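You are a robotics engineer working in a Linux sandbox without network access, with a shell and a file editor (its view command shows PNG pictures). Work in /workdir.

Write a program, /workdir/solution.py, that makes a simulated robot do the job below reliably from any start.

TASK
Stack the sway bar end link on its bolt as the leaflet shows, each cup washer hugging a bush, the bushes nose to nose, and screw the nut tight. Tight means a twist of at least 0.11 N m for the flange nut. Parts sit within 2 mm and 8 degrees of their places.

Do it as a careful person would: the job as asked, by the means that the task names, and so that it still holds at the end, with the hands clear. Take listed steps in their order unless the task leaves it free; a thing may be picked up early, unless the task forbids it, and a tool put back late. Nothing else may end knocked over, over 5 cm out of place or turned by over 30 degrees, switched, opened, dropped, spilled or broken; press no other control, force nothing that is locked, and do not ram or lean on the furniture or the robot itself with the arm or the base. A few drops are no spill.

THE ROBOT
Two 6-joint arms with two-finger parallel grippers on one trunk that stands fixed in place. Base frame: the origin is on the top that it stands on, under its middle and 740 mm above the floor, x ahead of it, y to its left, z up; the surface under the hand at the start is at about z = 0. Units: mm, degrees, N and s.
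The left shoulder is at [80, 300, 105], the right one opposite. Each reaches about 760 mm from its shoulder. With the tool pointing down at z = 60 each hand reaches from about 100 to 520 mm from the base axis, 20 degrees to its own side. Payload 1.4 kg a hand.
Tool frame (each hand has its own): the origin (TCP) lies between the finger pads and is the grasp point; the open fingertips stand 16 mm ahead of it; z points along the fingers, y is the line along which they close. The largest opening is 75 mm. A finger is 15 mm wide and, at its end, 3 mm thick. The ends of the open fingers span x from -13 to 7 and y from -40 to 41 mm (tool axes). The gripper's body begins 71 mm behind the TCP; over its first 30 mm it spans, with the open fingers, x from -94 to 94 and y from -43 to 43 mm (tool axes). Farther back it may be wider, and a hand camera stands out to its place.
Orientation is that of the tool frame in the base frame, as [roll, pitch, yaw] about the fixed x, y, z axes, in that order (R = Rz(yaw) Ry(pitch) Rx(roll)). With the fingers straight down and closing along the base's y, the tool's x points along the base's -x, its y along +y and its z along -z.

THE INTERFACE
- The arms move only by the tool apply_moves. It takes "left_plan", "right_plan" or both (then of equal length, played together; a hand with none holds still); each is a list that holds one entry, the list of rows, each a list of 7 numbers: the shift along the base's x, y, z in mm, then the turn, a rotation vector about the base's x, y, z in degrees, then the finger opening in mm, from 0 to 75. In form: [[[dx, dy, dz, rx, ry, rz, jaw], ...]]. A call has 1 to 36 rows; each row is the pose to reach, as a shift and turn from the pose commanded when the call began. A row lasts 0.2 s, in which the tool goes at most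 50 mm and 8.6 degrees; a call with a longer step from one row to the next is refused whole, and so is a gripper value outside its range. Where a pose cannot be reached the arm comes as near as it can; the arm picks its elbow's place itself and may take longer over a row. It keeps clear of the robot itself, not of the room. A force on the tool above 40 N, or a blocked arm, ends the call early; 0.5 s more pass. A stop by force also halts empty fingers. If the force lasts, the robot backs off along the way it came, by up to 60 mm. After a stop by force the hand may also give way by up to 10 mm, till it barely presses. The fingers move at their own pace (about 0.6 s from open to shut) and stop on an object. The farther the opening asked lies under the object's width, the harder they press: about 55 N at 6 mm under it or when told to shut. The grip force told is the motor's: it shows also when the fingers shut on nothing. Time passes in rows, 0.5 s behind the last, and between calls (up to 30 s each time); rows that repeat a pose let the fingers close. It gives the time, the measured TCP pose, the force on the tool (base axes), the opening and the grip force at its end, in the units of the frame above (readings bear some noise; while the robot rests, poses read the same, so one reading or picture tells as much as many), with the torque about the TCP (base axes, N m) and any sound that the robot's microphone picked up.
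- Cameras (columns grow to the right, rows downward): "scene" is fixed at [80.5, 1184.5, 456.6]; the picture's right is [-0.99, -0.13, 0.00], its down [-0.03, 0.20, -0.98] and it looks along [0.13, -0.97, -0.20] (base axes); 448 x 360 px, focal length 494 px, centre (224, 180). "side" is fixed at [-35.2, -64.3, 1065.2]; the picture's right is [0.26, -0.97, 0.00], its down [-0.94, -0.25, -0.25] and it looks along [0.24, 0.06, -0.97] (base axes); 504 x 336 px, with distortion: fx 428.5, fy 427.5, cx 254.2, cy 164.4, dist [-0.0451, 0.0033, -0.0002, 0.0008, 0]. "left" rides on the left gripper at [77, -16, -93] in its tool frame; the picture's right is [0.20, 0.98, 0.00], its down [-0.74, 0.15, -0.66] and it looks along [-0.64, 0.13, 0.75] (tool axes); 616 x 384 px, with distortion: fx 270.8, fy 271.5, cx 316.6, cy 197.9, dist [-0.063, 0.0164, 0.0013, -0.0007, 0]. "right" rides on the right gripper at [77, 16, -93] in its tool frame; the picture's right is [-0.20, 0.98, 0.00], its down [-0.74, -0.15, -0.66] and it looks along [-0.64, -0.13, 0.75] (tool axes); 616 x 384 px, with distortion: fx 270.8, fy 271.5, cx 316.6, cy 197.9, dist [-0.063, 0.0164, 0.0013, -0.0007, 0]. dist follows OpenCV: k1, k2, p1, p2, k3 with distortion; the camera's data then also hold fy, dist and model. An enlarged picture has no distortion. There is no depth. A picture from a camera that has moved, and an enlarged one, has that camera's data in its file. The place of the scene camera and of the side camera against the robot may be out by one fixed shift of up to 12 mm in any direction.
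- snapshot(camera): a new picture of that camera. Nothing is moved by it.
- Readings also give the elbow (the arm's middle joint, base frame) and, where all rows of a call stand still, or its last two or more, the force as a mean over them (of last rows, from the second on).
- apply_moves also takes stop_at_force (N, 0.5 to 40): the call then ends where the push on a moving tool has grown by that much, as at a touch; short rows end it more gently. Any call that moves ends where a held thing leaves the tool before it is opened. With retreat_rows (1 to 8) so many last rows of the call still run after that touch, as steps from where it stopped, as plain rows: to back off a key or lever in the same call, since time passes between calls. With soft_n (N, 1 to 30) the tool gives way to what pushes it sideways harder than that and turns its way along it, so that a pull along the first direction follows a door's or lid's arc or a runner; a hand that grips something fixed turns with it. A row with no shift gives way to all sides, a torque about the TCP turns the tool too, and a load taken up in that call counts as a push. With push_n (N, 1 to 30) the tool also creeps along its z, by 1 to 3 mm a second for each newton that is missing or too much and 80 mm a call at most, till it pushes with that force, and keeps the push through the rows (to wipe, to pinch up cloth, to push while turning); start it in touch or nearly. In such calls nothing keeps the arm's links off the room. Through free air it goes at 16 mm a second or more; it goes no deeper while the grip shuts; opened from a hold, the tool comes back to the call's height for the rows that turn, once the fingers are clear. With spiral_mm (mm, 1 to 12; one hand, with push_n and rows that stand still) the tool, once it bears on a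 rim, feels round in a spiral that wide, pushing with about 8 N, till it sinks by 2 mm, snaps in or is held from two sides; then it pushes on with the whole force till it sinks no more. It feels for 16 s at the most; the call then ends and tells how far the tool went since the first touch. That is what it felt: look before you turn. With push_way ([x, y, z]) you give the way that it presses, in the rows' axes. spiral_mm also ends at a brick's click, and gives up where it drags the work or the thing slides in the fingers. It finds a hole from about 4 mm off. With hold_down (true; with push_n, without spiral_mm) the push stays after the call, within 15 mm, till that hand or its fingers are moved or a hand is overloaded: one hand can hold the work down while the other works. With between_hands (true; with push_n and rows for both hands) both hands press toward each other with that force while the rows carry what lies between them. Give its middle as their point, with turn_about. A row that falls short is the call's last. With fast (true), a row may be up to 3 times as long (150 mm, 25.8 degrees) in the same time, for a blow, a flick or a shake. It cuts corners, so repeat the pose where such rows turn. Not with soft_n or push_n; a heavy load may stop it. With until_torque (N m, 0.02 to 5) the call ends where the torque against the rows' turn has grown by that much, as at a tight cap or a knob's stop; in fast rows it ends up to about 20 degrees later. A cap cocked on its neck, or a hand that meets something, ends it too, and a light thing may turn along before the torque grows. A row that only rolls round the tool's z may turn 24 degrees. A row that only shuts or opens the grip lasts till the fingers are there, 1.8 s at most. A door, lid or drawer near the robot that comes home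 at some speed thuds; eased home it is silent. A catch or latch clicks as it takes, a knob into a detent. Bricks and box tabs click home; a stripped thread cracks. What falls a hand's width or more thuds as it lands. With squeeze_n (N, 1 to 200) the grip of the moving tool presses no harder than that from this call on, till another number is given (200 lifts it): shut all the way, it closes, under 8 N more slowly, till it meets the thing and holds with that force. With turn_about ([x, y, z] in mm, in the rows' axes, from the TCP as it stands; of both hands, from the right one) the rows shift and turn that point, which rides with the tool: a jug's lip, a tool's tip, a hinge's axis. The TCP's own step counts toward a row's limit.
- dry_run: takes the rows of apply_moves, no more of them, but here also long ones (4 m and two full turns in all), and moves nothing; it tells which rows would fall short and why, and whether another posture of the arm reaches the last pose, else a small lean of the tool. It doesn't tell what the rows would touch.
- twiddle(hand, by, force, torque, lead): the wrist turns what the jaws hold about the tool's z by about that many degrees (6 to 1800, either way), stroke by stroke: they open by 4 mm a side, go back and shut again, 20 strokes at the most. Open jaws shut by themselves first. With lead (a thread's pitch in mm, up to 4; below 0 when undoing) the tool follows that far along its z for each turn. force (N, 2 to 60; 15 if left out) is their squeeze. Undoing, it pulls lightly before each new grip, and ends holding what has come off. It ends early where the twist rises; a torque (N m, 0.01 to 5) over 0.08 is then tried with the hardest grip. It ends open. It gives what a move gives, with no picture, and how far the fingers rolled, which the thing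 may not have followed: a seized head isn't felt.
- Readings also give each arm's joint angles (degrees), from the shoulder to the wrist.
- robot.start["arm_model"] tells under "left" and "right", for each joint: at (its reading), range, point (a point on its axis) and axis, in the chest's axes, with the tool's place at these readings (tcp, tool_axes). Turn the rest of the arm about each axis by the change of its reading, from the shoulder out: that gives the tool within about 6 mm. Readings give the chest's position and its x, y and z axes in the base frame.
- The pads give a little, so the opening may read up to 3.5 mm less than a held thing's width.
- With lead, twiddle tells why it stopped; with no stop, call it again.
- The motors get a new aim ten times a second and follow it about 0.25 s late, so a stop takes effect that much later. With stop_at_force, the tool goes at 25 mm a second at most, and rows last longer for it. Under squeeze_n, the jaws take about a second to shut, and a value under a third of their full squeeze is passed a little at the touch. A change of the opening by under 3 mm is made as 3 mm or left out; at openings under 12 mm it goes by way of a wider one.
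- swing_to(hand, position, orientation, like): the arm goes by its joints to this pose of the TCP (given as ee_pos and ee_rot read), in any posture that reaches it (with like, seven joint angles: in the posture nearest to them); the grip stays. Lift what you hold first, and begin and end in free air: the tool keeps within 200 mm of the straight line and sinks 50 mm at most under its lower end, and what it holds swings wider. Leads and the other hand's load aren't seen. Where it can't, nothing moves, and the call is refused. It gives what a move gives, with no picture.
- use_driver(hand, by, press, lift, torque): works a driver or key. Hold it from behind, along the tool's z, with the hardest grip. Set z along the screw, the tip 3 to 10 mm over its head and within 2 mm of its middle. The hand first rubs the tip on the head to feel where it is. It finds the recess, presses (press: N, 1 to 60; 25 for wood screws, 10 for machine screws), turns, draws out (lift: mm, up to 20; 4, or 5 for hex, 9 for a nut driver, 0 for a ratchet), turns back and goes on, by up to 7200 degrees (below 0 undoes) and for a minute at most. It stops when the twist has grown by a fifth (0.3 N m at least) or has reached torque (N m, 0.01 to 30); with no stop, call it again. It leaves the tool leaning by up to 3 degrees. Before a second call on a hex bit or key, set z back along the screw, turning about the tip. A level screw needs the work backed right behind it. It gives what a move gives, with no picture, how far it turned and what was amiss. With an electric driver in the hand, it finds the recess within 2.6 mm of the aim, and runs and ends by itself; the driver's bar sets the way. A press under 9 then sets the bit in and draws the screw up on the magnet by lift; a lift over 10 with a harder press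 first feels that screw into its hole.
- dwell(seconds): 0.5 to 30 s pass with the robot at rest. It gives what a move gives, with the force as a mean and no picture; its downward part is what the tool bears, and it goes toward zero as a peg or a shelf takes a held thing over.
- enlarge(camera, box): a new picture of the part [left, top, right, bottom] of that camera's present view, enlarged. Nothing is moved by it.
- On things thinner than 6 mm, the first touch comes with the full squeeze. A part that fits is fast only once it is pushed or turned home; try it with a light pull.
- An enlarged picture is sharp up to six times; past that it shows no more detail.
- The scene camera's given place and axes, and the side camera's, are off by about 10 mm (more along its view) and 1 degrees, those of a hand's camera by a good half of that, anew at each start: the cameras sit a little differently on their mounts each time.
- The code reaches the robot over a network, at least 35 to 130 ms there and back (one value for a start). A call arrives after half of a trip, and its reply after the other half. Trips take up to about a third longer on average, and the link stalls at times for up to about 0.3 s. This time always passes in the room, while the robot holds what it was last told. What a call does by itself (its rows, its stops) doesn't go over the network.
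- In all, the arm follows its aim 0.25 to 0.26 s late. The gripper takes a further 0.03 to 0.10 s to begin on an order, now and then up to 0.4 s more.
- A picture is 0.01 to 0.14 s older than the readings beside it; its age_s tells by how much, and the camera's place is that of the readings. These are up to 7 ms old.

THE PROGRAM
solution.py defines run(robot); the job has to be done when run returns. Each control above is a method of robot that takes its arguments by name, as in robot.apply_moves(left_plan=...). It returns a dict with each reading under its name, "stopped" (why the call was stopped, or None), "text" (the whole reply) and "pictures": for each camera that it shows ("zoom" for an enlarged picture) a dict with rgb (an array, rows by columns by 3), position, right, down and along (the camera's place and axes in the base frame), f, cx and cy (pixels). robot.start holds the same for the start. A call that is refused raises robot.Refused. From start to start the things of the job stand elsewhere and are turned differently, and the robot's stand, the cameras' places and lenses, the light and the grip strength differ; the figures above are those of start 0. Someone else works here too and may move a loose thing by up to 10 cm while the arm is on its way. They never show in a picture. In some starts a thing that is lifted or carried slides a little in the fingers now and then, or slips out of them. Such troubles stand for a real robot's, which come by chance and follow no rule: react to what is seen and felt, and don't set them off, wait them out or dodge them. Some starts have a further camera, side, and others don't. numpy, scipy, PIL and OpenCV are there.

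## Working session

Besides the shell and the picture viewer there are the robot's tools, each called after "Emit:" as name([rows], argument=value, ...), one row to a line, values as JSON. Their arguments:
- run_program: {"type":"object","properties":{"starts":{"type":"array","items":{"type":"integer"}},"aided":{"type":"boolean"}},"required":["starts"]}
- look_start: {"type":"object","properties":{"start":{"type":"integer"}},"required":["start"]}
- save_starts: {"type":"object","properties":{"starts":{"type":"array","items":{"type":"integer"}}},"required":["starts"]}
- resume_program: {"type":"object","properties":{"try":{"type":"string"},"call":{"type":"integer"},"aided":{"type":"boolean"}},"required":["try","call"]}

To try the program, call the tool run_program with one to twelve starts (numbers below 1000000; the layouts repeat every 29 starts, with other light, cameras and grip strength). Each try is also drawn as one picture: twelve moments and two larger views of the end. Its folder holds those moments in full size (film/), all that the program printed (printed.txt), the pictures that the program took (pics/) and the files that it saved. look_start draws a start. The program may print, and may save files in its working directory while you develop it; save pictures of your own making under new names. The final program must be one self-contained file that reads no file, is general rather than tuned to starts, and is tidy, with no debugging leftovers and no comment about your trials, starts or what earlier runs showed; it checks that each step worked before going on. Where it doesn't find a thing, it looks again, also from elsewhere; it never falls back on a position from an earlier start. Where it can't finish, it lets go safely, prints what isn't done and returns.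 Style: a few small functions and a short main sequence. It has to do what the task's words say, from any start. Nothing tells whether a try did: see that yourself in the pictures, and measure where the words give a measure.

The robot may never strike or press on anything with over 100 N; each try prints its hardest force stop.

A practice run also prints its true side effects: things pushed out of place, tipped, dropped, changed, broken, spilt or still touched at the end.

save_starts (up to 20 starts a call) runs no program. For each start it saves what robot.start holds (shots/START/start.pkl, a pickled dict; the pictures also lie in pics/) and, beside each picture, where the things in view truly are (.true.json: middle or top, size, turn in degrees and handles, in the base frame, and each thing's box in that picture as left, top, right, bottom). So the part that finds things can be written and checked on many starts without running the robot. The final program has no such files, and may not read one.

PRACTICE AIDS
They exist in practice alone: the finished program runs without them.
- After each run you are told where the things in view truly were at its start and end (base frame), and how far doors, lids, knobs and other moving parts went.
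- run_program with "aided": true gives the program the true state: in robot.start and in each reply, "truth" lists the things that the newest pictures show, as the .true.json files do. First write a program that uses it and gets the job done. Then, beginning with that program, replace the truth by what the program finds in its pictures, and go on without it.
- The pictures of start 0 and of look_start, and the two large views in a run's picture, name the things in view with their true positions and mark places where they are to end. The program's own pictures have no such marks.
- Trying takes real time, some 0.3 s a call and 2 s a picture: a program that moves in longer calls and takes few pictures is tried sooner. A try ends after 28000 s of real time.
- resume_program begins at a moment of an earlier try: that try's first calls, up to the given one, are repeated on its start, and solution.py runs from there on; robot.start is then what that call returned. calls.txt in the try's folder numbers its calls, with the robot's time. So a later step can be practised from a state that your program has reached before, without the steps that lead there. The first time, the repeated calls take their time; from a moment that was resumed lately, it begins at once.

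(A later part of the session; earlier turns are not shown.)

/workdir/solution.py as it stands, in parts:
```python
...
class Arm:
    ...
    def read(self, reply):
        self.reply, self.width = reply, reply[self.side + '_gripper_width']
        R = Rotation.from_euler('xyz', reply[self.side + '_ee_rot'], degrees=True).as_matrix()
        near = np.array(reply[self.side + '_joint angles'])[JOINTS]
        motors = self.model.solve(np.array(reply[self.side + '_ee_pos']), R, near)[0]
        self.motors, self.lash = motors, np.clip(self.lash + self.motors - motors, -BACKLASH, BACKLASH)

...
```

Emit:
run_program(starts=[68,69,71,73,74,75,76,77,78,79,80,81])

```text
start 68: the program ran to its end; ended at 1211 s after 681 calls; force stops 0; side effects: none; picture: runs/034_start68/film.png
truly, at the start (base frame, mm): cup washer middle [284.0, 197.0, 27.0], turned -126.0 degrees; blue link bush middle [216.0, -160.0, 10.0], turned -87.0 degrees; blue link bush middle [274.0, -357.0, 22.0], turned -100.0 degrees; cup washer middle [249.0, 148.0, 24.0], turned -126.0 degrees; spacer tube middle [418.0, -7.0, 23.0], turned 13.0 degrees; cup washer middle [294.0, 115.0, 27.0], turned -126.0 degrees; yellow link bush middle [378.0, -28.0, 10.0], turned -175.0 degrees; yellow link bush middle [329.0, -367.0, 22.0], turned -100.0 degrees; cup washer middle [330.0, 164.0, 24.0], turned -126.0 degrees; flange nut middle [206.0, -94.0, 6.0], turned 172.0 degrees; bush board middle [313.0, -303.0, 11.0], turned -100.0 degrees; washer board middle [272.0, 132.0, 15.0], turned -126.0 degrees; end link leaflet middle [585.0, 84.0, 133.0], turned -83.0 degrees
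truly, at the end (base frame, mm): cup washer middle [305.0, -31.0, 135.0], turned -95.0 degrees; blue link bush middle [305.0, -30.0, 56.0], turned 5.0 degrees; blue link bush middle [305.0, -30.0, 75.0], turned -101.0 degrees; cup washer middle [305.0, -30.0, 84.0], turned -59.0 degrees; spacer tube middle [305.0, -30.0, 110.0], turned 14.0 degrees; cup washer middle [304.0, -30.0, 48.0], turned 169.0 degrees; yellow link bush middle [305.0, -30.0, 144.0], turned 179.0 degrees; yellow link bush middle [305.0, -30.0, 163.0], turned -80.0 degrees; cup washer middle [305.0, -30.0, 172.0], turned -93.0 degrees; flange nut middle [305.0, -30.0, 181.0], turned 158.0 degrees; bush board middle [312.0, -302.0, 11.0], turned -101.0 degrees; washer board middle [270.0, 132.0, 15.0], turned -126.0 degrees; end link leaflet middle [585.0, 84.0, 133.0], turned -83.0 degrees
Attempt 1: the yellow bush slipped in the fingers.
The end link is stacked and its nut is tight.

start 69: the program ran to its end; ended at 1287 s after 719 calls; force stops 0; side effects: none; picture: runs/034_start69/film.png
truly, at the start (base frame, mm): cup washer middle [180.0, 241.0, 27.0], turned -63.0 degrees; blue link bush middle [264.0, -109.0, 10.0], turned -22.0 degrees; blue link bush middle [322.0, -330.0, 22.0], turned -69.0 degrees; cup washer middle [208.0, 187.0, 24.0], turned -63.0 degrees; spacer tube middle [271.0, -394.0, 23.0], turned 106.0 degrees; cup washer middle [257.0, 213.0, 27.0], turned -63.0 degrees; yellow link bush middle [200.0, 4.0, 10.0], turned 69.0 degrees; yellow link bush middle [374.0, -310.0, 22.0], turned -69.0 degrees; cup washer middle [230.0, 266.0, 24.0], turned -63.0 degrees; flange nut middle [407.0, 110.0, 6.0], turned 51.0 degrees; bush board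 middle [327.0, -264.0, 11.0], turned -69.0 degrees; washer board middle [233.0, 200.0, 15.0], turned -63.0 degrees; end link leaflet middle [562.0, -67.0, 133.0], turned -92.0 degrees
truly, at the end (base frame, mm): cup washer middle [305.0, -30.0, 135.0], turned -67.0 degrees; blue link bush middle [305.0, -30.0, 56.0], turned -81.0 degrees; blue link bush middle [305.0, -30.0, 75.0], turned -75.0 degrees; cup washer middle [305.0, -30.0, 84.0], turned 5.0 degrees; spacer tube middle [305.0, -30.0, 110.0], turned -100.0 degrees; cup washer middle [305.0, -30.0, 48.0], turned -163.0 degrees; yellow link bush middle [305.0, -30.0, 144.0], turned 80.0 degrees; yellow link bush middle [305.0, -30.0, 163.0], turned -9.0 degrees; cup washer middle [305.0, -30.0, 172.0], turned 176.0 degrees; flange nut middle [305.0, -30.0, 181.0], turned 11.0 degrees; washer board middle [232.0, 201.0, 15.0], turned -62.0 degrees; bush board middle [326.0, -264.0, 11.0], turned -70.0 degrees; end link leaflet middle [562.0, -67.0, 133.0], turned -92.0 degrees
Attempt 1: the right arm could not get where it was to go.
The end link is stacked and its nut is tight.

start 71: the program ran to its end; ended at 1071 s after 579 calls; force stops 0; side effects: none; picture: runs/034_start71/film.png
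truly, at the start (base frame, mm): cup washer middle [294.0, 260.0, 27.0], turned -74.0 degrees; blue link bush middle [402.0, -87.0, 10.0], turned -33.0 degrees; blue link bush middle [332.0, -362.0, 22.0], turned -79.0 degrees; cup washer middle [310.0, 202.0, 24.0], turned -74.0 degrees; spacer tube middle [212.0, 72.0, 23.0], turned -160.0 degrees; cup washer middle [364.0, 217.0, 27.0], turned -74.0 degrees; yellow link bush middle [232.0, -307.0, 10.0], turned 118.0 degrees; yellow link bush middle [387.0, -352.0, 22.0], turned -79.0 degrees; cup washer middle [348.0, 275.0, 24.0], turned -74.0 degrees; flange nut middle [225.0, -39.0, 6.0], turned 31.0 degrees; bush board middle [347.0, -298.0, 11.0], turned -79.0 degrees; washer board middle [337.0, 209.0, 15.0], turned -74.0 degrees; end link leaflet middle [571.0, 88.0, 133.0], turned -99.0 degrees
truly, at the end (base frame, mm): cup washer middle [305.0, -30.0, 135.0], turned 163.0 degrees; blue link bush middle [305.0, -30.0, 56.0], turned -17.0 degrees; blue link bush middle [305.0, -30.0, 75.0], turned -74.0 degrees; cup washer middle [305.0, -29.0, 172.0], turned -28.0 degrees; spacer tube middle [305.0, -30.0, 110.0], turned 139.0 degrees; cup washer middle [305.0, -30.0, 47.0], turned -161.0 degrees; yellow link bush middle [305.0, -30.0, 144.0], turned 83.0 degrees; yellow link bush middle [305.0, -30.0, 163.0], turned -23.0 degrees; cup washer middle [305.0, -30.0, 84.0], turned 172.0 degrees; flange nut middle [305.0, -30.0, 181.0], turned 38.0 degrees; washer board middle [335.0, 209.0, 15.0], turned -74.0 degrees; bush board middle [346.0, -297.0, 11.0], turned -79.0 degrees; end link leaflet middle [571.0, 88.0, 133.0], turned -99.0 degrees
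The end link is stacked and its nut is tight.

start 73: the program ran to its end; ended at 1135 s after 586 calls; force stops 0; side effects: none; picture: runs/034_start73/film.png
truly, at the start (base frame, mm): cup washer middle [189.0, 246.0, 27.0], turned -98.0 degrees; blue link bush middle [243.0, -252.0, 10.0], turned -126.0 degrees; blue link bush middle [211.0, -197.0, 22.0], turned -104.0 degrees; cup washer middle [181.0, 186.0, 24.0], turned -98.0 degrees; spacer tube middle [452.0, -178.0, 23.0], turned 68.0 degrees; cup washer middle [236.0, 179.0, 27.0], turned -98.0 degrees; yellow link bush middle [298.0, 5.0, 14.0], turned -80.0 degrees; yellow link bush middle [266.0, -210.0, 22.0], turned -104.0 degrees; cup washer middle [244.0, 238.0, 24.0], turned -98.0 degrees; flange nut middle [236.0, -5.0, 6.0], turned -126.0 degrees; end link leaflet middle [499.0, 158.0, 133.0], turned -90.0 degrees; bush board middle [253.0, -145.0, 11.0], turned -104.0 degrees; washer board middle [209.0, 183.0, 15.0], turned -98.0 degrees
truly, at the end (base frame, mm): cup washer middle [305.0, 70.0, 135.0], turned -153.0 degrees; blue link bush middle [305.0, 70.0, 56.0], turned -160.0 degrees; blue link bush middle [305.0, 70.0, 75.0], turned 0.0 degrees; cup washer middle [305.0, 70.0, 84.0], turned -119.0 degrees; spacer tube middle [305.0, 70.0, 110.0], turned 137.0 degrees; cup washer middle [305.0, 70.0, 48.0], turned -178.0 degrees; yellow link bush middle [305.0, 70.0, 144.0], turned -68.0 degrees; yellow link bush middle [305.0, 70.0, 163.0], turned 1.0 degrees; cup washer middle [305.0, 71.0, 172.0], turned 167.0 degrees; flange nut middle [305.0, 70.0, 181.0], turned -130.0 degrees; washer board middle [208.0, 183.0, 15.0], turned -98.0 degrees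; bush board middle [253.0, -146.0, 11.0], turned -104.0 degrees; end link leaflet middle [499.0, 158.0, 133.0], turned -90.0 degrees
The end link is stacked and its nut is tight.

start 74: the program ran to its end; ended at 1043 s after 572 calls; force stops 0; side effects: none; picture: runs/034_start74/film.png
truly, at the start (base frame, mm): cup washer middle [219.0, 301.0, 27.0], turned -90.0 degrees; blue link bush middle [300.0, -111.0, 10.0], turned -132.0 degrees; blue link bush middle [370.0, -361.0, 22.0], turned -63.0 degrees; cup washer middle [219.0, 241.0, 24.0], turned -90.0 degrees; spacer tube middle [349.0, 11.0, 23.0], turned 9.0 degrees; cup washer middle [275.0, 241.0, 27.0], turned -90.0 degrees; yellow link bush middle [428.0, 35.0, 10.0], turned -63.0 degrees; yellow link bush middle [420.0, -336.0, 22.0], turned -63.0 degrees; cup washer middle [275.0, 301.0, 24.0], turned -90.0 degrees; flange nut middle [236.0, -66.0, 6.0], turned 133.0 degrees; bush board middle [368.0, -295.0, 11.0], turned -63.0 degrees; washer board middle [247.0, 241.0, 15.0], turned -90.0 degrees; end link leaflet middle [599.0, -17.0, 133.0], turned -85.0 degrees
truly, at the end (base frame, mm): cup washer middle [305.0, -30.0, 135.0], turned -92.0 degrees; blue link bush middle [305.0, -30.0, 56.0], turned -167.0 degrees; blue link bush middle [305.0, -30.0, 75.0], turned -27.0 degrees; cup washer middle [305.0, -30.0, 84.0], turned -46.0 degrees; spacer tube middle [304.0, -30.0, 110.0], turned 3.0 degrees; cup washer middle [305.0, -30.0, 48.0], turned -54.0 degrees; yellow link bush middle [305.0, -30.0, 144.0], turned -80.0 degrees; yellow link bush middle [305.0, -30.0, 163.0], turned -8.0 degrees; cup washer middle [306.0, -30.0, 172.0], turned 162.0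 degrees; flange nut middle [305.0, -30.0, 181.0], turned 133.0 degrees; washer board middle [244.0, 241.0, 15.0], turned -90.0 degrees; bush board middle [367.0, -294.0, 11.0], turned -63.0 degrees
The end link is stacked and its nut is tight.

start 75: the program ran to its end; ended at 1095 s after 577 calls; force stops 0; side effects: none; picture: runs/034_start75/film.png
truly, at the start (base frame, mm): cup washer middle [143.0, 151.0, 27.0], turned -62.0 degrees; blue link bush middle [313.0, -294.0, 10.0], turned 20.0 degrees; blue link bush middle [356.0, -458.0, 22.0], turned -74.0 degrees; cup washer middle [171.0, 98.0, 24.0], turned -62.0 degrees; spacer tube middle [231.0, -378.0, 23.0], turned -135.0 degrees; cup washer middle [220.0, 124.0, 27.0], turned -62.0 degrees; yellow link bush middle [360.0, -231.0, 10.0], turned -30.0 degrees; yellow link bush middle [410.0, -442.0, 22.0], turned -74.0 degrees; cup washer middle [192.0, 177.0, 24.0], turned -62.0 degrees; flange nut middle [422.0, -14.0, 6.0], turned -10.0 degrees; washer board middle [195.0, 111.0, 15.0], turned -62.0 degrees; bush board middle [366.0, -392.0, 11.0], turned -74.0 degrees
truly, at the end (base frame, mm): cup washer middle [305.0, -130.0, 135.0], turned -100.0 degrees; blue link bush middle [305.0, -130.0, 56.0], turned -33.0 degrees; blue link bush middle [305.0, -130.0, 75.0], turned -7.0 degrees; cup washer middle [305.0, -130.0, 84.0], turned -99.0 degrees; spacer tube middle [305.0, -130.0, 110.0], turned 5.0 degrees; cup washer middle [305.0, -130.0, 48.0], turned -93.0 degrees; yellow link bush middle [305.0, -130.0, 144.0], turned -64.0 degrees; yellow link bush middle [305.0, -130.0, 163.0], turned -27.0 degrees; cup washer middle [305.0, -129.0, 172.0], turned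 -105.0 degrees; flange nut middle [305.0, -130.0, 181.0], turned 10.0 degrees; bush board middle [366.0, -392.0, 11.0], turned -74.0 degrees; washer board middle [195.0, 110.0, 15.0], turned -62.0 degrees; end link leaflet middle [595.0, -138.0, 133.0], turned -85.0 degrees
The end link is stacked and its nut is tight.

start 76: the program ran to its end; ended at 1047 s after 566 calls; force stops 0; side effects: none; picture: runs/034_start76/film.png
truly, at the start (base frame, mm): cup washer middle [300.0, 227.0, 27.0], turned -91.0 degrees; blue link bush middle [343.0, -409.0, 10.0], turned -115.0 degrees; blue link bush middle [280.0, -337.0, 22.0], turned -79.0 degrees; cup washer middle [299.0, 167.0, 24.0], turned -91.0 degrees; spacer tube middle [310.0, -143.0, 23.0], turned -77.0 degrees; cup washer middle [355.0, 167.0, 27.0], turned -91.0 degrees; yellow link bush middle [349.0, -14.0, 14.0], turned 19.0 degrees; yellow link bush middle [335.0, -327.0, 22.0], turned -79.0 degrees; cup washer middle [356.0, 227.0, 24.0], turned -91.0 degrees; flange nut middle [287.0, 100.0, 18.0], turned -116.0 degrees; bush board middle [296.0, -273.0, 11.0], turned -79.0 degrees; washer board middle [327.0, 167.0, 15.0], turned -91.0 degrees; end link leaflet middle [553.0, -37.0, 133.0], turned -77.0 degrees
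truly, at the end (base frame, mm): cup washer middle [305.0, -30.0, 48.0], turned 161.0 degrees; blue link bush middle [305.0, -30.0, 56.0], turned -95.0 degrees; blue link bush middle [305.0, -30.0, 75.0], turned -89.0 degrees; cup washer middle [305.0, -30.0, 172.0], turned -37.0 degrees; spacer tube middle [305.0, -30.0, 110.0], turned -100.0 degrees; cup washer middle [305.0, -30.0, 135.0], turned -163.0 degrees; yellow link bush middle [305.0, -30.0, 144.0], turned -14.0 degrees; yellow link bush middle [305.0, -30.0, 163.0], turned -91.0 degrees; cup washer middle [305.0, -30.0, 84.0], turned 175.0 degrees; flange nut middle [305.0, -30.0, 181.0], turned -83.0 degrees; bush board middle [295.0, -272.0, 11.0], turned -80.0 degrees; washer board middle [326.0, 168.0, 15.0], turned -90.0 degrees; end link leaflet middle [553.0, -37.0, 133.0], turned -77.0 degrees
The end link is stacked and its nut is tight.

start 77: the program ran to its end; ended at 1096 s after 565 calls; force stops 0; side effects: none; picture: runs/034_start77/film.png
truly, at the start (base frame, mm): cup washer middle [239.0, 228.0, 27.0], turned -106.0 degrees; blue link bush middle [234.0, -318.0, 22.0], turned 80.0 degrees; blue link bush middle [247.0, -400.0, 22.0], turned -67.0 degrees; cup washer middle [222.0, 171.0, 24.0], turned -106.0 degrees; spacer tube middle [426.0, -348.0, 23.0], turned 152.0 degrees; cup washer middle [276.0, 155.0, 27.0], turned -106.0 degrees; yellow link bush middle [413.0, -245.0, 10.0], turned -158.0 degrees; yellow link bush middle [298.0, -378.0, 22.0], turned -67.0 degrees; cup washer middle [293.0, 213.0, 24.0], turned -106.0 degrees; flange nut middle [395.0, -27.0, 6.0], turned 159.0 degrees; bush board middle [249.0, -334.0, 11.0], turned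 -67.0 degrees; washer board middle [249.0, 163.0, 15.0], turned -106.0 degrees; end link leaflet middle [583.0, -58.0, 133.0], turned -88.0 degrees
truly, at the end (base frame, mm): cup washer middle [305.0, -80.0, 135.0], turned 142.0 degrees; blue link bush middle [305.0, -80.0, 56.0], turned 49.0 degrees; blue link bush middle [305.0, -80.0, 75.0], turned -78.0 degrees; cup washer middle [305.0, -80.0, 84.0], turned 158.0 degrees; spacer tube middle [305.0, -79.0, 110.0], turned -129.0 degrees; cup washer middle [305.0, -80.0, 48.0], turned 157.0 degrees; yellow link bush middle [305.0, -80.0, 144.0], turned -82.0 degrees; yellow link bush middle [305.0, -80.0, 163.0], turned -79.0 degrees; cup washer middle [305.0, -80.0, 172.0], turned 169.0 degrees; flange nut middle [305.0, -80.0, 181.0], turned -167.0 degrees; bush board middle [249.0, -333.0, 11.0], turned -67.0 degrees; washer board middle [248.0, 164.0, 15.0], turned -106.0 degrees; end link leaflet middle [583.0, -58.0, 133.0], turned -88.0 degrees
The end link is stacked and its nut is tight.

start 78: the program ran to its end; ended at 1304 s after 709 calls; force stops 0; side effects: none; picture: runs/034_start78/film.png
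truly, at the start (base frame, mm): cup washer middle [129.0, 161.0, 27.0], turned -56.0 degrees; blue link bush middle [418.0, -291.0, 10.0], turned 46.0 degrees; blue link bush middle [231.0, -348.0, 22.0], turned -88.0 degrees; cup washer middle [162.0, 111.0, 24.0], turned -56.0 degrees; spacer tube middle [432.0, -212.0, 23.0], turned 41.0 degrees; cup washer middle [209.0, 142.0, 27.0], turned -56.0 degrees; yellow link bush middle [324.0, -203.0, 15.0], turned 109.0 degrees; yellow link bush middle [287.0, -346.0, 22.0], turned -88.0 degrees; cup washer middle [176.0, 192.0, 24.0], turned -56.0 degrees; flange nut middle [386.0, -55.0, 6.0], turned -72.0 degrees; bush board middle [257.0, -287.0, 11.0], turned -88.0 degrees; end link leaflet middle [581.0, -146.0, 133.0], turned -95.0 degrees; washer board middle [186.0, 126.0, 15.0], turned -56.0 degrees
truly, at the end (base frame, mm): cup washer middle [305.0, -31.0, 135.0], turned -101.0 degrees; blue link bush middle [305.0, -30.0, 56.0], turned 152.0 degrees; blue link bush middle [305.0, -30.0, 75.0], turned -104.0 degrees; cup washer middle [306.0, -30.0, 84.0], turned -85.0 degrees; spacer tube middle [305.0, -30.0, 110.0], turned 82.0 degrees; cup washer middle [305.0, -30.0, 47.0], turned -143.0 degrees; yellow link bush middle [305.0, -30.0, 163.0], turned 117.0 degrees; yellow link bush middle [305.0, -30.0, 144.0], turned 178.0 degrees; cup washer middle [305.0, -31.0, 172.0], turned -91.0 degrees; flange nut middle [305.0, -30.0, 181.0], turned -76.0 degrees; bush board middle [256.0, -287.0, 11.0], turned -88.0 degrees; washer board middle [185.0, 126.0, 15.0], turned -56.0 degrees; end link leaflet middle [581.0, -146.0, 133.0], turned -95.0 degrees
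Attempt 1: no yellow bush lies where a hand can take it.
The end link is stacked and its nut is tight.

start 79: the program ran to its end; ended at 1067 s after 576 calls; force stops 0; side effects: none; picture: runs/034_start79/film.png
truly, at the start (base frame, mm): cup washer middle [309.0, 296.0, 27.0], turned -65.0 degrees; blue link bush middle [234.0, -320.0, 10.0], turned -140.0 degrees; blue link bush middle [297.0, -270.0, 22.0], turned -90.0 degrees; cup washer middle [335.0, 242.0, 24.0], turned -65.0 degrees; spacer tube middle [336.0, -87.0, 23.0], turned 59.0 degrees; cup washer middle [385.0, 265.0, 27.0], turned -65.0 degrees; yellow link bush middle [428.0, -322.0, 10.0], turned 177.0 degrees; yellow link bush middle [353.0, -270.0, 22.0], turned -90.0 degrees; cup washer middle [360.0, 320.0, 24.0], turned -65.0 degrees; flange nut middle [442.0, -56.0, 6.0], turned 67.0 degrees; washer board middle [360.0, 254.0, 15.0], turned -65.0 degrees; bush board middle [325.0, -210.0, 11.0], turned -90.0 degrees; end link leaflet middle [590.0, -63.0, 133.0], turned -91.0 degrees
truly, at the end (base frame, mm): cup washer middle [305.0, 20.0, 48.0], turned -177.0 degrees; blue link bush middle [305.0, 20.0, 56.0], turned -3.0 degrees; blue link bush middle [305.0, 20.0, 75.0], turned 9.0 degrees; cup washer middle [305.0, 20.0, 84.0], turned -155.0 degrees; spacer tube middle [305.0, 20.0, 110.0], turned 109.0 degrees; cup washer middle [305.0, 20.0, 135.0], turned -116.0 degrees; yellow link bush middle [305.0, 20.0, 144.0], turned -102.0 degrees; yellow link bush middle [305.0, 20.0, 163.0], turned -12.0 degrees; cup washer middle [305.0, 21.0, 172.0], turned -160.0 degrees; flange nut middle [305.0, 20.0, 181.0], turned 124.0 degrees; washer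 board middle [360.0, 253.0, 15.0], turned -65.0 degrees; bush board middle [324.0, -210.0, 11.0], turned -90.0 degrees; end link leaflet middle [590.0, -63.0, 133.0], turned -91.0 degrees
The end link is stacked and its nut is tight.

start 80: the program ran to its end; ended at 1203 s after 691 calls; force stops 0; side effects: none; picture: runs/034_start80/film.png
truly, at the start (base frame, mm): cup washer middle [225.0, 163.0, 27.0], turned -62.0 degrees; blue link bush middle [426.0, -486.0, 10.0], turned 2.0 degrees; blue link bush middle [185.0, -402.0, 22.0], turned -120.0 degrees; cup washer middle [253.0, 110.0, 24.0], turned -62.0 degrees; spacer tube middle [433.0, -252.0, 23.0], turned 153.0 degrees; cup washer middle [302.0, 137.0, 27.0], turned -62.0 degrees; yellow link bush middle [223.0, -88.0, 10.0], turned -139.0 degrees; yellow link bush middle [234.0, -430.0, 22.0], turned -120.0 degrees; cup washer middle [274.0, 190.0, 24.0], turned -62.0 degrees; flange nut middle [386.0, -86.0, 6.0], turned 90.0 degrees; bush board middle [240.0, -364.0, 11.0], turned -120.0 degrees; washer board middle [278.0, 124.0, 15.0], turned -62.0 degrees
truly, at the end (base frame, mm): cup washer middle [305.0, -130.0, 48.0], turned -87.0 degrees; blue link bush middle [305.0, -130.0, 56.0], turned 57.0 degrees; blue link bush middle [305.0, -130.0, 75.0], turned -91.0 degrees; cup washer middle [305.0, -130.0, 84.0], turned -86.0 degrees; spacer tube middle [305.0, -130.0, 110.0], turned -169.0 degrees; cup washer middle [305.0, -130.0, 135.0], turned -89.0 degrees; yellow link bush middle [305.0, -130.0, 144.0], turned -83.0 degrees; yellow link bush middle [305.0, -130.0, 163.0], turned -104.0 degrees; cup washer middle [305.0, -130.0, 172.0], turned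 -88.0 degrees; flange nut middle [305.0, -130.0, 181.0], turned 9.0 degrees; bush board middle [239.0, -363.0, 11.0], turned -121.0 degrees; washer board middle [277.0, 123.0, 15.0], turned -62.0 degrees; end link leaflet middle [581.0, -150.0, 133.0], turned -84.0 degrees
Attempt 1: the blue bush is not where it was.
The end link is stacked and its nut is tight.

start 81: the program ran to its end; ended at 1066 s after 563 calls; force stops 0; side effects: none; picture: runs/034_start81/film.png
truly, at the start (base frame, mm): cup washer middle [254.0, 205.0, 27.0], turned -105.0 degrees; blue link bush middle [266.0, 0.0, 10.0], turned 139.0 degrees; blue link bush middle [355.0, -331.0, 22.0], turned -71.0 degrees; cup washer middle [239.0, 147.0, 24.0], turned -105.0 degrees; spacer tube middle [204.0, -43.0, 23.0], turned -75.0 degrees; cup washer middle [293.0, 133.0, 27.0], turned -105.0 degrees; yellow link bush middle [233.0, -418.0, 10.0], turned -76.0 degrees; yellow link bush middle [408.0, -313.0, 22.0], turned -71.0 degrees; cup washer middle [308.0, 191.0, 24.0], turned -105.0 degrees; flange nut middle [378.0, 96.0, 6.0], turned 129.0 degrees; bush board middle [362.0, -265.0, 11.0], turned -71.0 degrees; washer board middle [266.0, 140.0, 15.0], turned -105.0 degrees; end link leaflet middle [585.0, -53.0, 133.0], turned -83.0 degrees
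truly, at the end (base frame, mm): cup washer middle [305.0, -80.0, 135.0], turned 147.0 degrees; blue link bush middle [305.0, -80.0, 56.0], turned 119.0 degrees; blue link bush middle [305.0, -80.0, 75.0], turned -57.0 degrees; cup washer middle [305.0, -80.0, 84.0], turned 157.0 degrees; spacer tube middle [305.0, -80.0, 110.0], turned -45.0 degrees; cup washer middle [305.0, -80.0, 48.0], turned -49.0 degrees; yellow link bush middle [305.0, -80.0, 144.0], turned -89.0 degrees; yellow link bush middle [305.0, -80.0, 163.0], turned -37.0 degrees; cup washer middle [305.0, -80.0, 172.0], turned 164.0 degrees; flange nut middle [305.0, -80.0, 181.0], turned 69.0 degrees; bush board middle [361.0, -265.0, 11.0], turned -72.0 degrees; washer board middle [265.0, 140.0, 15.0], turned -105.0 degrees; end link leaflet middle [585.0, -53.0, 133.0], turned -83.0 degrees
The end link is stacked and its nut is tight.
```

```bash
cd /workdir && cat final.sh && sh final.sh && wc -l solution.py && python3 -c "import ast;ast.parse(open('solution.py').read())" && grep -nE "note\(|keep\(|checkpoint|Recorder|# D|open\(|imwrite|pickle|truth|start[0-9]|trial" solution.py; sed -n 1,260p solution.py
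```

```text
cd /workdir; cat src/[a-w]_*.py src/z_main.py | grep -v '  # D$' > ${1:-solution.py}; python -c "import ast;ast.parse(open('${1:-solution.py}').read())"
1522 solution.py
"""Stack the sway bar end link on its bolt and screw the flange nut tight.

Lengths are in mm and angles in degrees, in the robot's base frame.
"""
import contextlib
import copy

import cv2
import numpy as np
from scipy import linalg, ndimage
from scipy.spatial import distance
from scipy.spatial.transform import Rotation

norm = np.linalg.norm
UP = np.array([0, 0, 1.])
OPEN = 75.


class Trouble(Exception):
    """A step did not work."""


# ---------------------------------------------------------------- geometry

def unit(v):
    v = np.asarray(v, float)
    return v / np.maximum(norm(v, axis=-1, keepdims=True), 1e-9)


def turn(v):
    """Rotation matrices of rotation vectors."""
    v = np.asarray(v, float)
    return Rotation.from_rotvec(v.reshape(-1, 3), degrees=True).as_matrix().reshape(v.shape + (3,))


def turn_of(R):
    """Rotation vectors of rotation matrices."""
    return Rotation.from_matrix(R.reshape(-1, 3, 3)).as_rotvec(degrees=True).reshape(R.shape[:-1])


def apply(R, v):
    return (R @ np.asarray(v, float)[..., None])[..., 0]


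def inverse(R):
    return np.swapaxes(R, -1, -2)


def swing(a, b):
    """The shortest rotation that takes the direction a to the direction b."""
    axis = np.cross(a, b)
    if norm(axis) < 1e-6:
        axis = np.cross(a, np.eye(3)[np.argmin(np.abs(a))])
    return turn(unit(axis) * angle(a, b))


def angle(a, b):
    return np.degrees(np.arccos(np.clip((unit(a) * unit(b)).sum(-1), -1, 1)))


# ---------------------------------------------------------------- the arms

JOINTS = [0, 1, 3, 4, 5, 6]
HOME = np.array([5, -25, 95, 80, 90, 0.])
FRICTION = np.array([.3, .45, .6, .65, .5, .4])
SHAKE = np.array([1, -1.4, 1, .9, 1.2, 1.2])
BACKLASH = np.array([.18, .04, 0, 0, .06, 0])

# How an arm differs from its model: joint zeros, sag, the camera's shift and turn, the foot's shift and turn.
USUAL_ERROR = np.array([0, .2, .3, 0, 0, 0, 0, -.4, -.1, -.3, -1.2, 0] + [0] * 10 + [-.6, 0])
ERROR_SPREAD = np.array([.6, .6, .8, 2, 2, 3, .01, .3, .5, .3, .6, .4] + [6] * 3 + [.4] * 3 + [10, 4, 2.2, .25, .35, .1])

# The hand as balls: a finger's as (x, z, radius), the others as (x, y, z, radius), in the tool's axes.
FINGER = np.array([(x, z, radius) for z, radius, across in (
    (14.5, 1.5, (-4, 0, 4.5)), (6, 2.7, (-10, -3, 3.5)), (-4, 4, (-18, -8, 2)), (-15, 5.5, (-28, -14, 1)),
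    (-29, 7, (-43, -22, -1)), (-48, 11, (-86, -60, -32, -5))) for x in across])
WRIST = np.array([(x, y, -75, 26) for x in (-80, -48, -16) for y in (-25, 25)] + [
    (72, 0, -112, 38), (25, 0, -120, 28), (-44, 0, -122, 42), (-44, 0, -166, 45)], float)


def hand_balls(jaw):
    (x, z, radius), half = FINGER.T, jaw / 2
    return np.vstack([np.c_[x, side * (half + radius), z, radius] for side in (-1, 1)] + [WRIST])


class Chain:
    """An arm's kinematics, for any number of postures at once."""

    def __init__(self, start, side):
        model = start['arm_model'][side]
        self.zero = np.array(model['at'])[JOINTS]
        self.limits = np.array(model['range'])[JOINTS].T + np.outer([1, -1], [3, 3, 3, 2, 8, 4])
        self.points = np.array(model['point'])[JOINTS] + start['chest position']
        self.axes = unit(np.array(model['axis'])[JOINTS])
        self.tcp = np.array(model['tcp']) + start['chest position']
        self.tool = turn(turn_of(np.array(model['tool_axes']).T))

    def corrected(self, error):
        new, foot, tilt = copy.copy(self), self.points[0], turn(error[21:24])
        new.zero = self.zero - error[:6]
        new.points, new.tcp = [(p - foot) @ tilt.T + foot + error[18:21] for p in (self.points, self.tcp)]
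        new.axes, new.tool = self.axes @ tilt.T, tilt @ self.tool
        return new

    def links(self, q):
        """The tool's place and turn, and each joint's axis and point."""
        turns = turn((q - self.zero)[..., None] * self.axes)
        R, shift, axes, points = np.eye(3), np.zeros(3), [], []
        for j, point in enumerate(self.points):
            shift = apply(R, point - turns[..., j, :, :] @ point) + shift
            R = R @ turns[..., j, :, :]
            axes.append(R @ self.axes[j])
            points.append(R @ point + shift)
        return R @ self.tcp + shift, R @ self.tool, np.stack(axes, -2), np.stack(points, -2)

    def pose(self, q):
        return self.links(q)[:2]

    def loads(self, q):
        """The weight that each joint bears, about 1 at its most."""
        p, R, axes, points = self.links(q)
        lever = (p + R @ [-30, 0, -120])[..., None, :] - points
        lever[..., :3, :] += points[..., 2:4, :].mean(-2, keepdims=True) - points[..., :3, :]
        lever[..., 1, :] += .7 * (points[..., 2, :] - points[..., 1, :])
        return np.cross(axes, lever)[..., 2] / [300, 600, 400, 100, 100, 100]

    def solve(self, p, R, q=None):
        """The postures for tool poses, and whether each is within the arm's reach."""
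        if q is None:
            wrist = p + R @ [-44, 0, -166] - self.points[0]
            q = np.zeros(p.shape[:-1] + (6,)) + [0, 20, 80, 45, 90, 0]
            q[..., 0] = np.degrees(np.arctan2(wrist[..., 1], wrist[..., 0])) * self.axes[0, 2]
        q = np.zeros(p.shape[:-1] + (6,)) + q
        for _ in range(25):
            at, turned, axes, points = self.links(q)
            miss = np.concatenate([p - at, 3 * turn_of(R @ inverse(turned))], -1)
            if np.abs(miss).max() < .01:
                break
            J = np.concatenate([np.radians(np.cross(axes, at[..., None, :] - points)), 3 * axes], -1)
            step = np.linalg.solve(J @ inverse(J) + .01 * np.eye(6), J @ miss[..., None])[..., 0]
            q = q + step / np.maximum(1, np.abs(step).max(-1, keepdims=True) / 35)
        q = (q + 180) % 360 - 180
        return q, (norm(miss, axis=-1) < .2) & (self.slack(q) > 0)

    def slack(self, q):
        return np.minimum(q - self.limits[0], self.limits[1] - q).min(-1)


class Arm:
    """Moves one arm and takes its pictures. Postures and poses are the true ones, not the motors'."""

    def __init__(self, robot, side):
        self.robot, self.side, self.jaw = robot, side, OPEN
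        self.model, self.lens = Chain(robot.start, side), robot.start['pictures'][side]
        self.motors, self.lash, self.lead, self.tint, self.held = self.model.zero, np.zeros(6), np.zeros(6), 0, None
        self.read(robot.start)
        self.aim = p, R = self.model.pose(self.motors)
        view = View(self.lens)
        self.mount = (view.eye - p) @ R, R.T @ view.R
        self.correct(USUAL_ERROR)
        self.goal = self.q

    def correct(self, error):
        self.error, self.chain = error, self.model.corrected(error)
        self.camera = self.mount[0] + error[12:15], turn(error[15:18]) @ self.mount[1]

    def sag(self, q):
        return self.error[6:12] * self.model.loads(q)

    def friction(self, q):
        """By how much each joint trails its command; the shoulder's grows with its load."""
        return FRICTION * np.r_[1, .55 + abs(self.model.loads(q)[1]), 1, 1, 1, 1]

    @property
    def q(self):
        return self.motors + self.lash + self.sag(self.motors)

    @property
    def pose(self):
        return self.chain.pose(self.q)

    @property
    def held_at(self):
        p, R = self.pose
        return p + R @ self.held.centre

    def eye(self, q):
        p, R = self.chain.pose(q)
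        return p + R @ self.camera[0], R @ self.camera[1]

    def balls(self, q, jaw=None):
        """Centres and radii of balls that cover the arm."""
        p, R, _, points = self.chain.links(q)
        hand, share = hand_balls(self.width if jaw is None else jaw), np.linspace(.2, 1, 5)[:, None]
        centres = p[..., None, :] + hand[:, :3] @ inverse(R)
        wrist = [points[..., 3:5, :], (points[..., 3:4, :] + centres[..., -1:, :]) / 2]
        links = [points[..., j, None, :] * (1 - share) + points[..., j + 1, None, :] * share for j in (1, 2)]
        return np.concatenate([centres] + wrist + links, -2), np.r_[hand[:, 3], 46, 40, [43] * 11]

    def call(self, control, **arguments):
        try:
            return getattr(self.robot, control)(**arguments)
        except self.robot.Refused as refusal:
            raise Trouble(f'{control} was refused ({refusal})')

    def read(self, reply):
        self.reply, self.width = reply, reply[self.side + '_gripper_width']
        R = Rotation.from_euler('xyz', reply[self.side + '_ee_rot'], degrees=True).as_matrix()
        near = np.array(reply[self.side + '_joint angles'])[JOINTS]
        motors = self.model.solve(np.array(reply[self.side + '_ee_pos']), R, near)[0]
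        self.motors, self.lash = motors, np.clip(self.lash + self.motors - motors, -BACKLASH, BACKLASH)

    def plan(self, path, jaw):
        """The rows for a path of postures, and the pose that they leave commanded."""
        p, R = self.model.pose(path - self.sag(path - self.sag(path)))
        turns = turn_of(R @ self.aim[1].T)
        for before, row in zip(turns, turns[1:]):
            if norm(row - before) > 180:
                row -= 360 * unit(row)
        return {self.side + '_plan': [np.c_[p - self.aim[0], turns, np.full(len(p), jaw)].tolist()]}, (p[-1], R[-1])

    def reaches(self, path, jaw):
        return 'every row is in reach' in self.call('dry_run', **self.plan(path, jaw)[0])['text']

    def rows(self, path):
        """How many rows each step of a path needs."""
        p, R = self.chain.pose(path)
        return np.maximum(norm(np.diff(p, axis=0), axis=1) / 40, norm(turn_of(R[1:] @ inverse(R[:-1])), axis=1) / 7.6) + 1e-9

    def play(self, path, jaw=None, leads=0, **options):
        """Go through the postures, commanding them led by so much. False if the arm was stopped."""
        self.jaw = self.jaw if jaw is None else float(np.clip(jaw, 0, OPEN))
        path, leads = np.broadcast_arrays(path, leads)
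        led = np.vstack([self.goal + self.lead, path + leads])
        led = np.vstack([np.linspace(a, b, int(n) + 2)[1:] for a, b, n in zip(led, led[1:], self.rows(led))])
        for piece in np.array_split(led, (len(led) + 35) // 36):
            rows, aim = self.plan(piece, self.jaw)
            self.read(self.call('apply_moves', **rows, **options))
            self.aim, self.goal, self.lead = aim, piece[-1] - leads[-1], leads[-1]
            stopped = self.reply['stopped'] or 'approached as far' in self.reply['text']
            if stopped:
                self.aim, self.goal, self.lead = self.model.pose(self.motors), self.q, np.zeros(6)
            if self.held and self.width < 11:
                kind, self.held = self.held.kind, None
                raise Trouble(f'the {kind} slipped in the fingers')
            if stopped:
                return False
        return True

    def glide(self, q, jaw=None):
        """Straight in the joints to a posture, easing in and out."""
        share = np.linspace(0, 1, 100)
        rows = np.r_[0, np.cumsum(1.05 * self.rows(self.goal + (q - self.goal) * share[:, None]))]
        steps = np.r_[.5, np.ones(int(rows[-1])), .6, .3, 0, 0, 0]
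        share = np.interp(np.cumsum(steps) / steps.sum() * rows[-1], rows, share)
        return self.play(self.goal + (q - self.goal) * share[:, None], jaw)

    def follow(self, p, R, **options):
        """Through close-set tool poses, leading each joint by its friction."""
        path = [self.goal]
```

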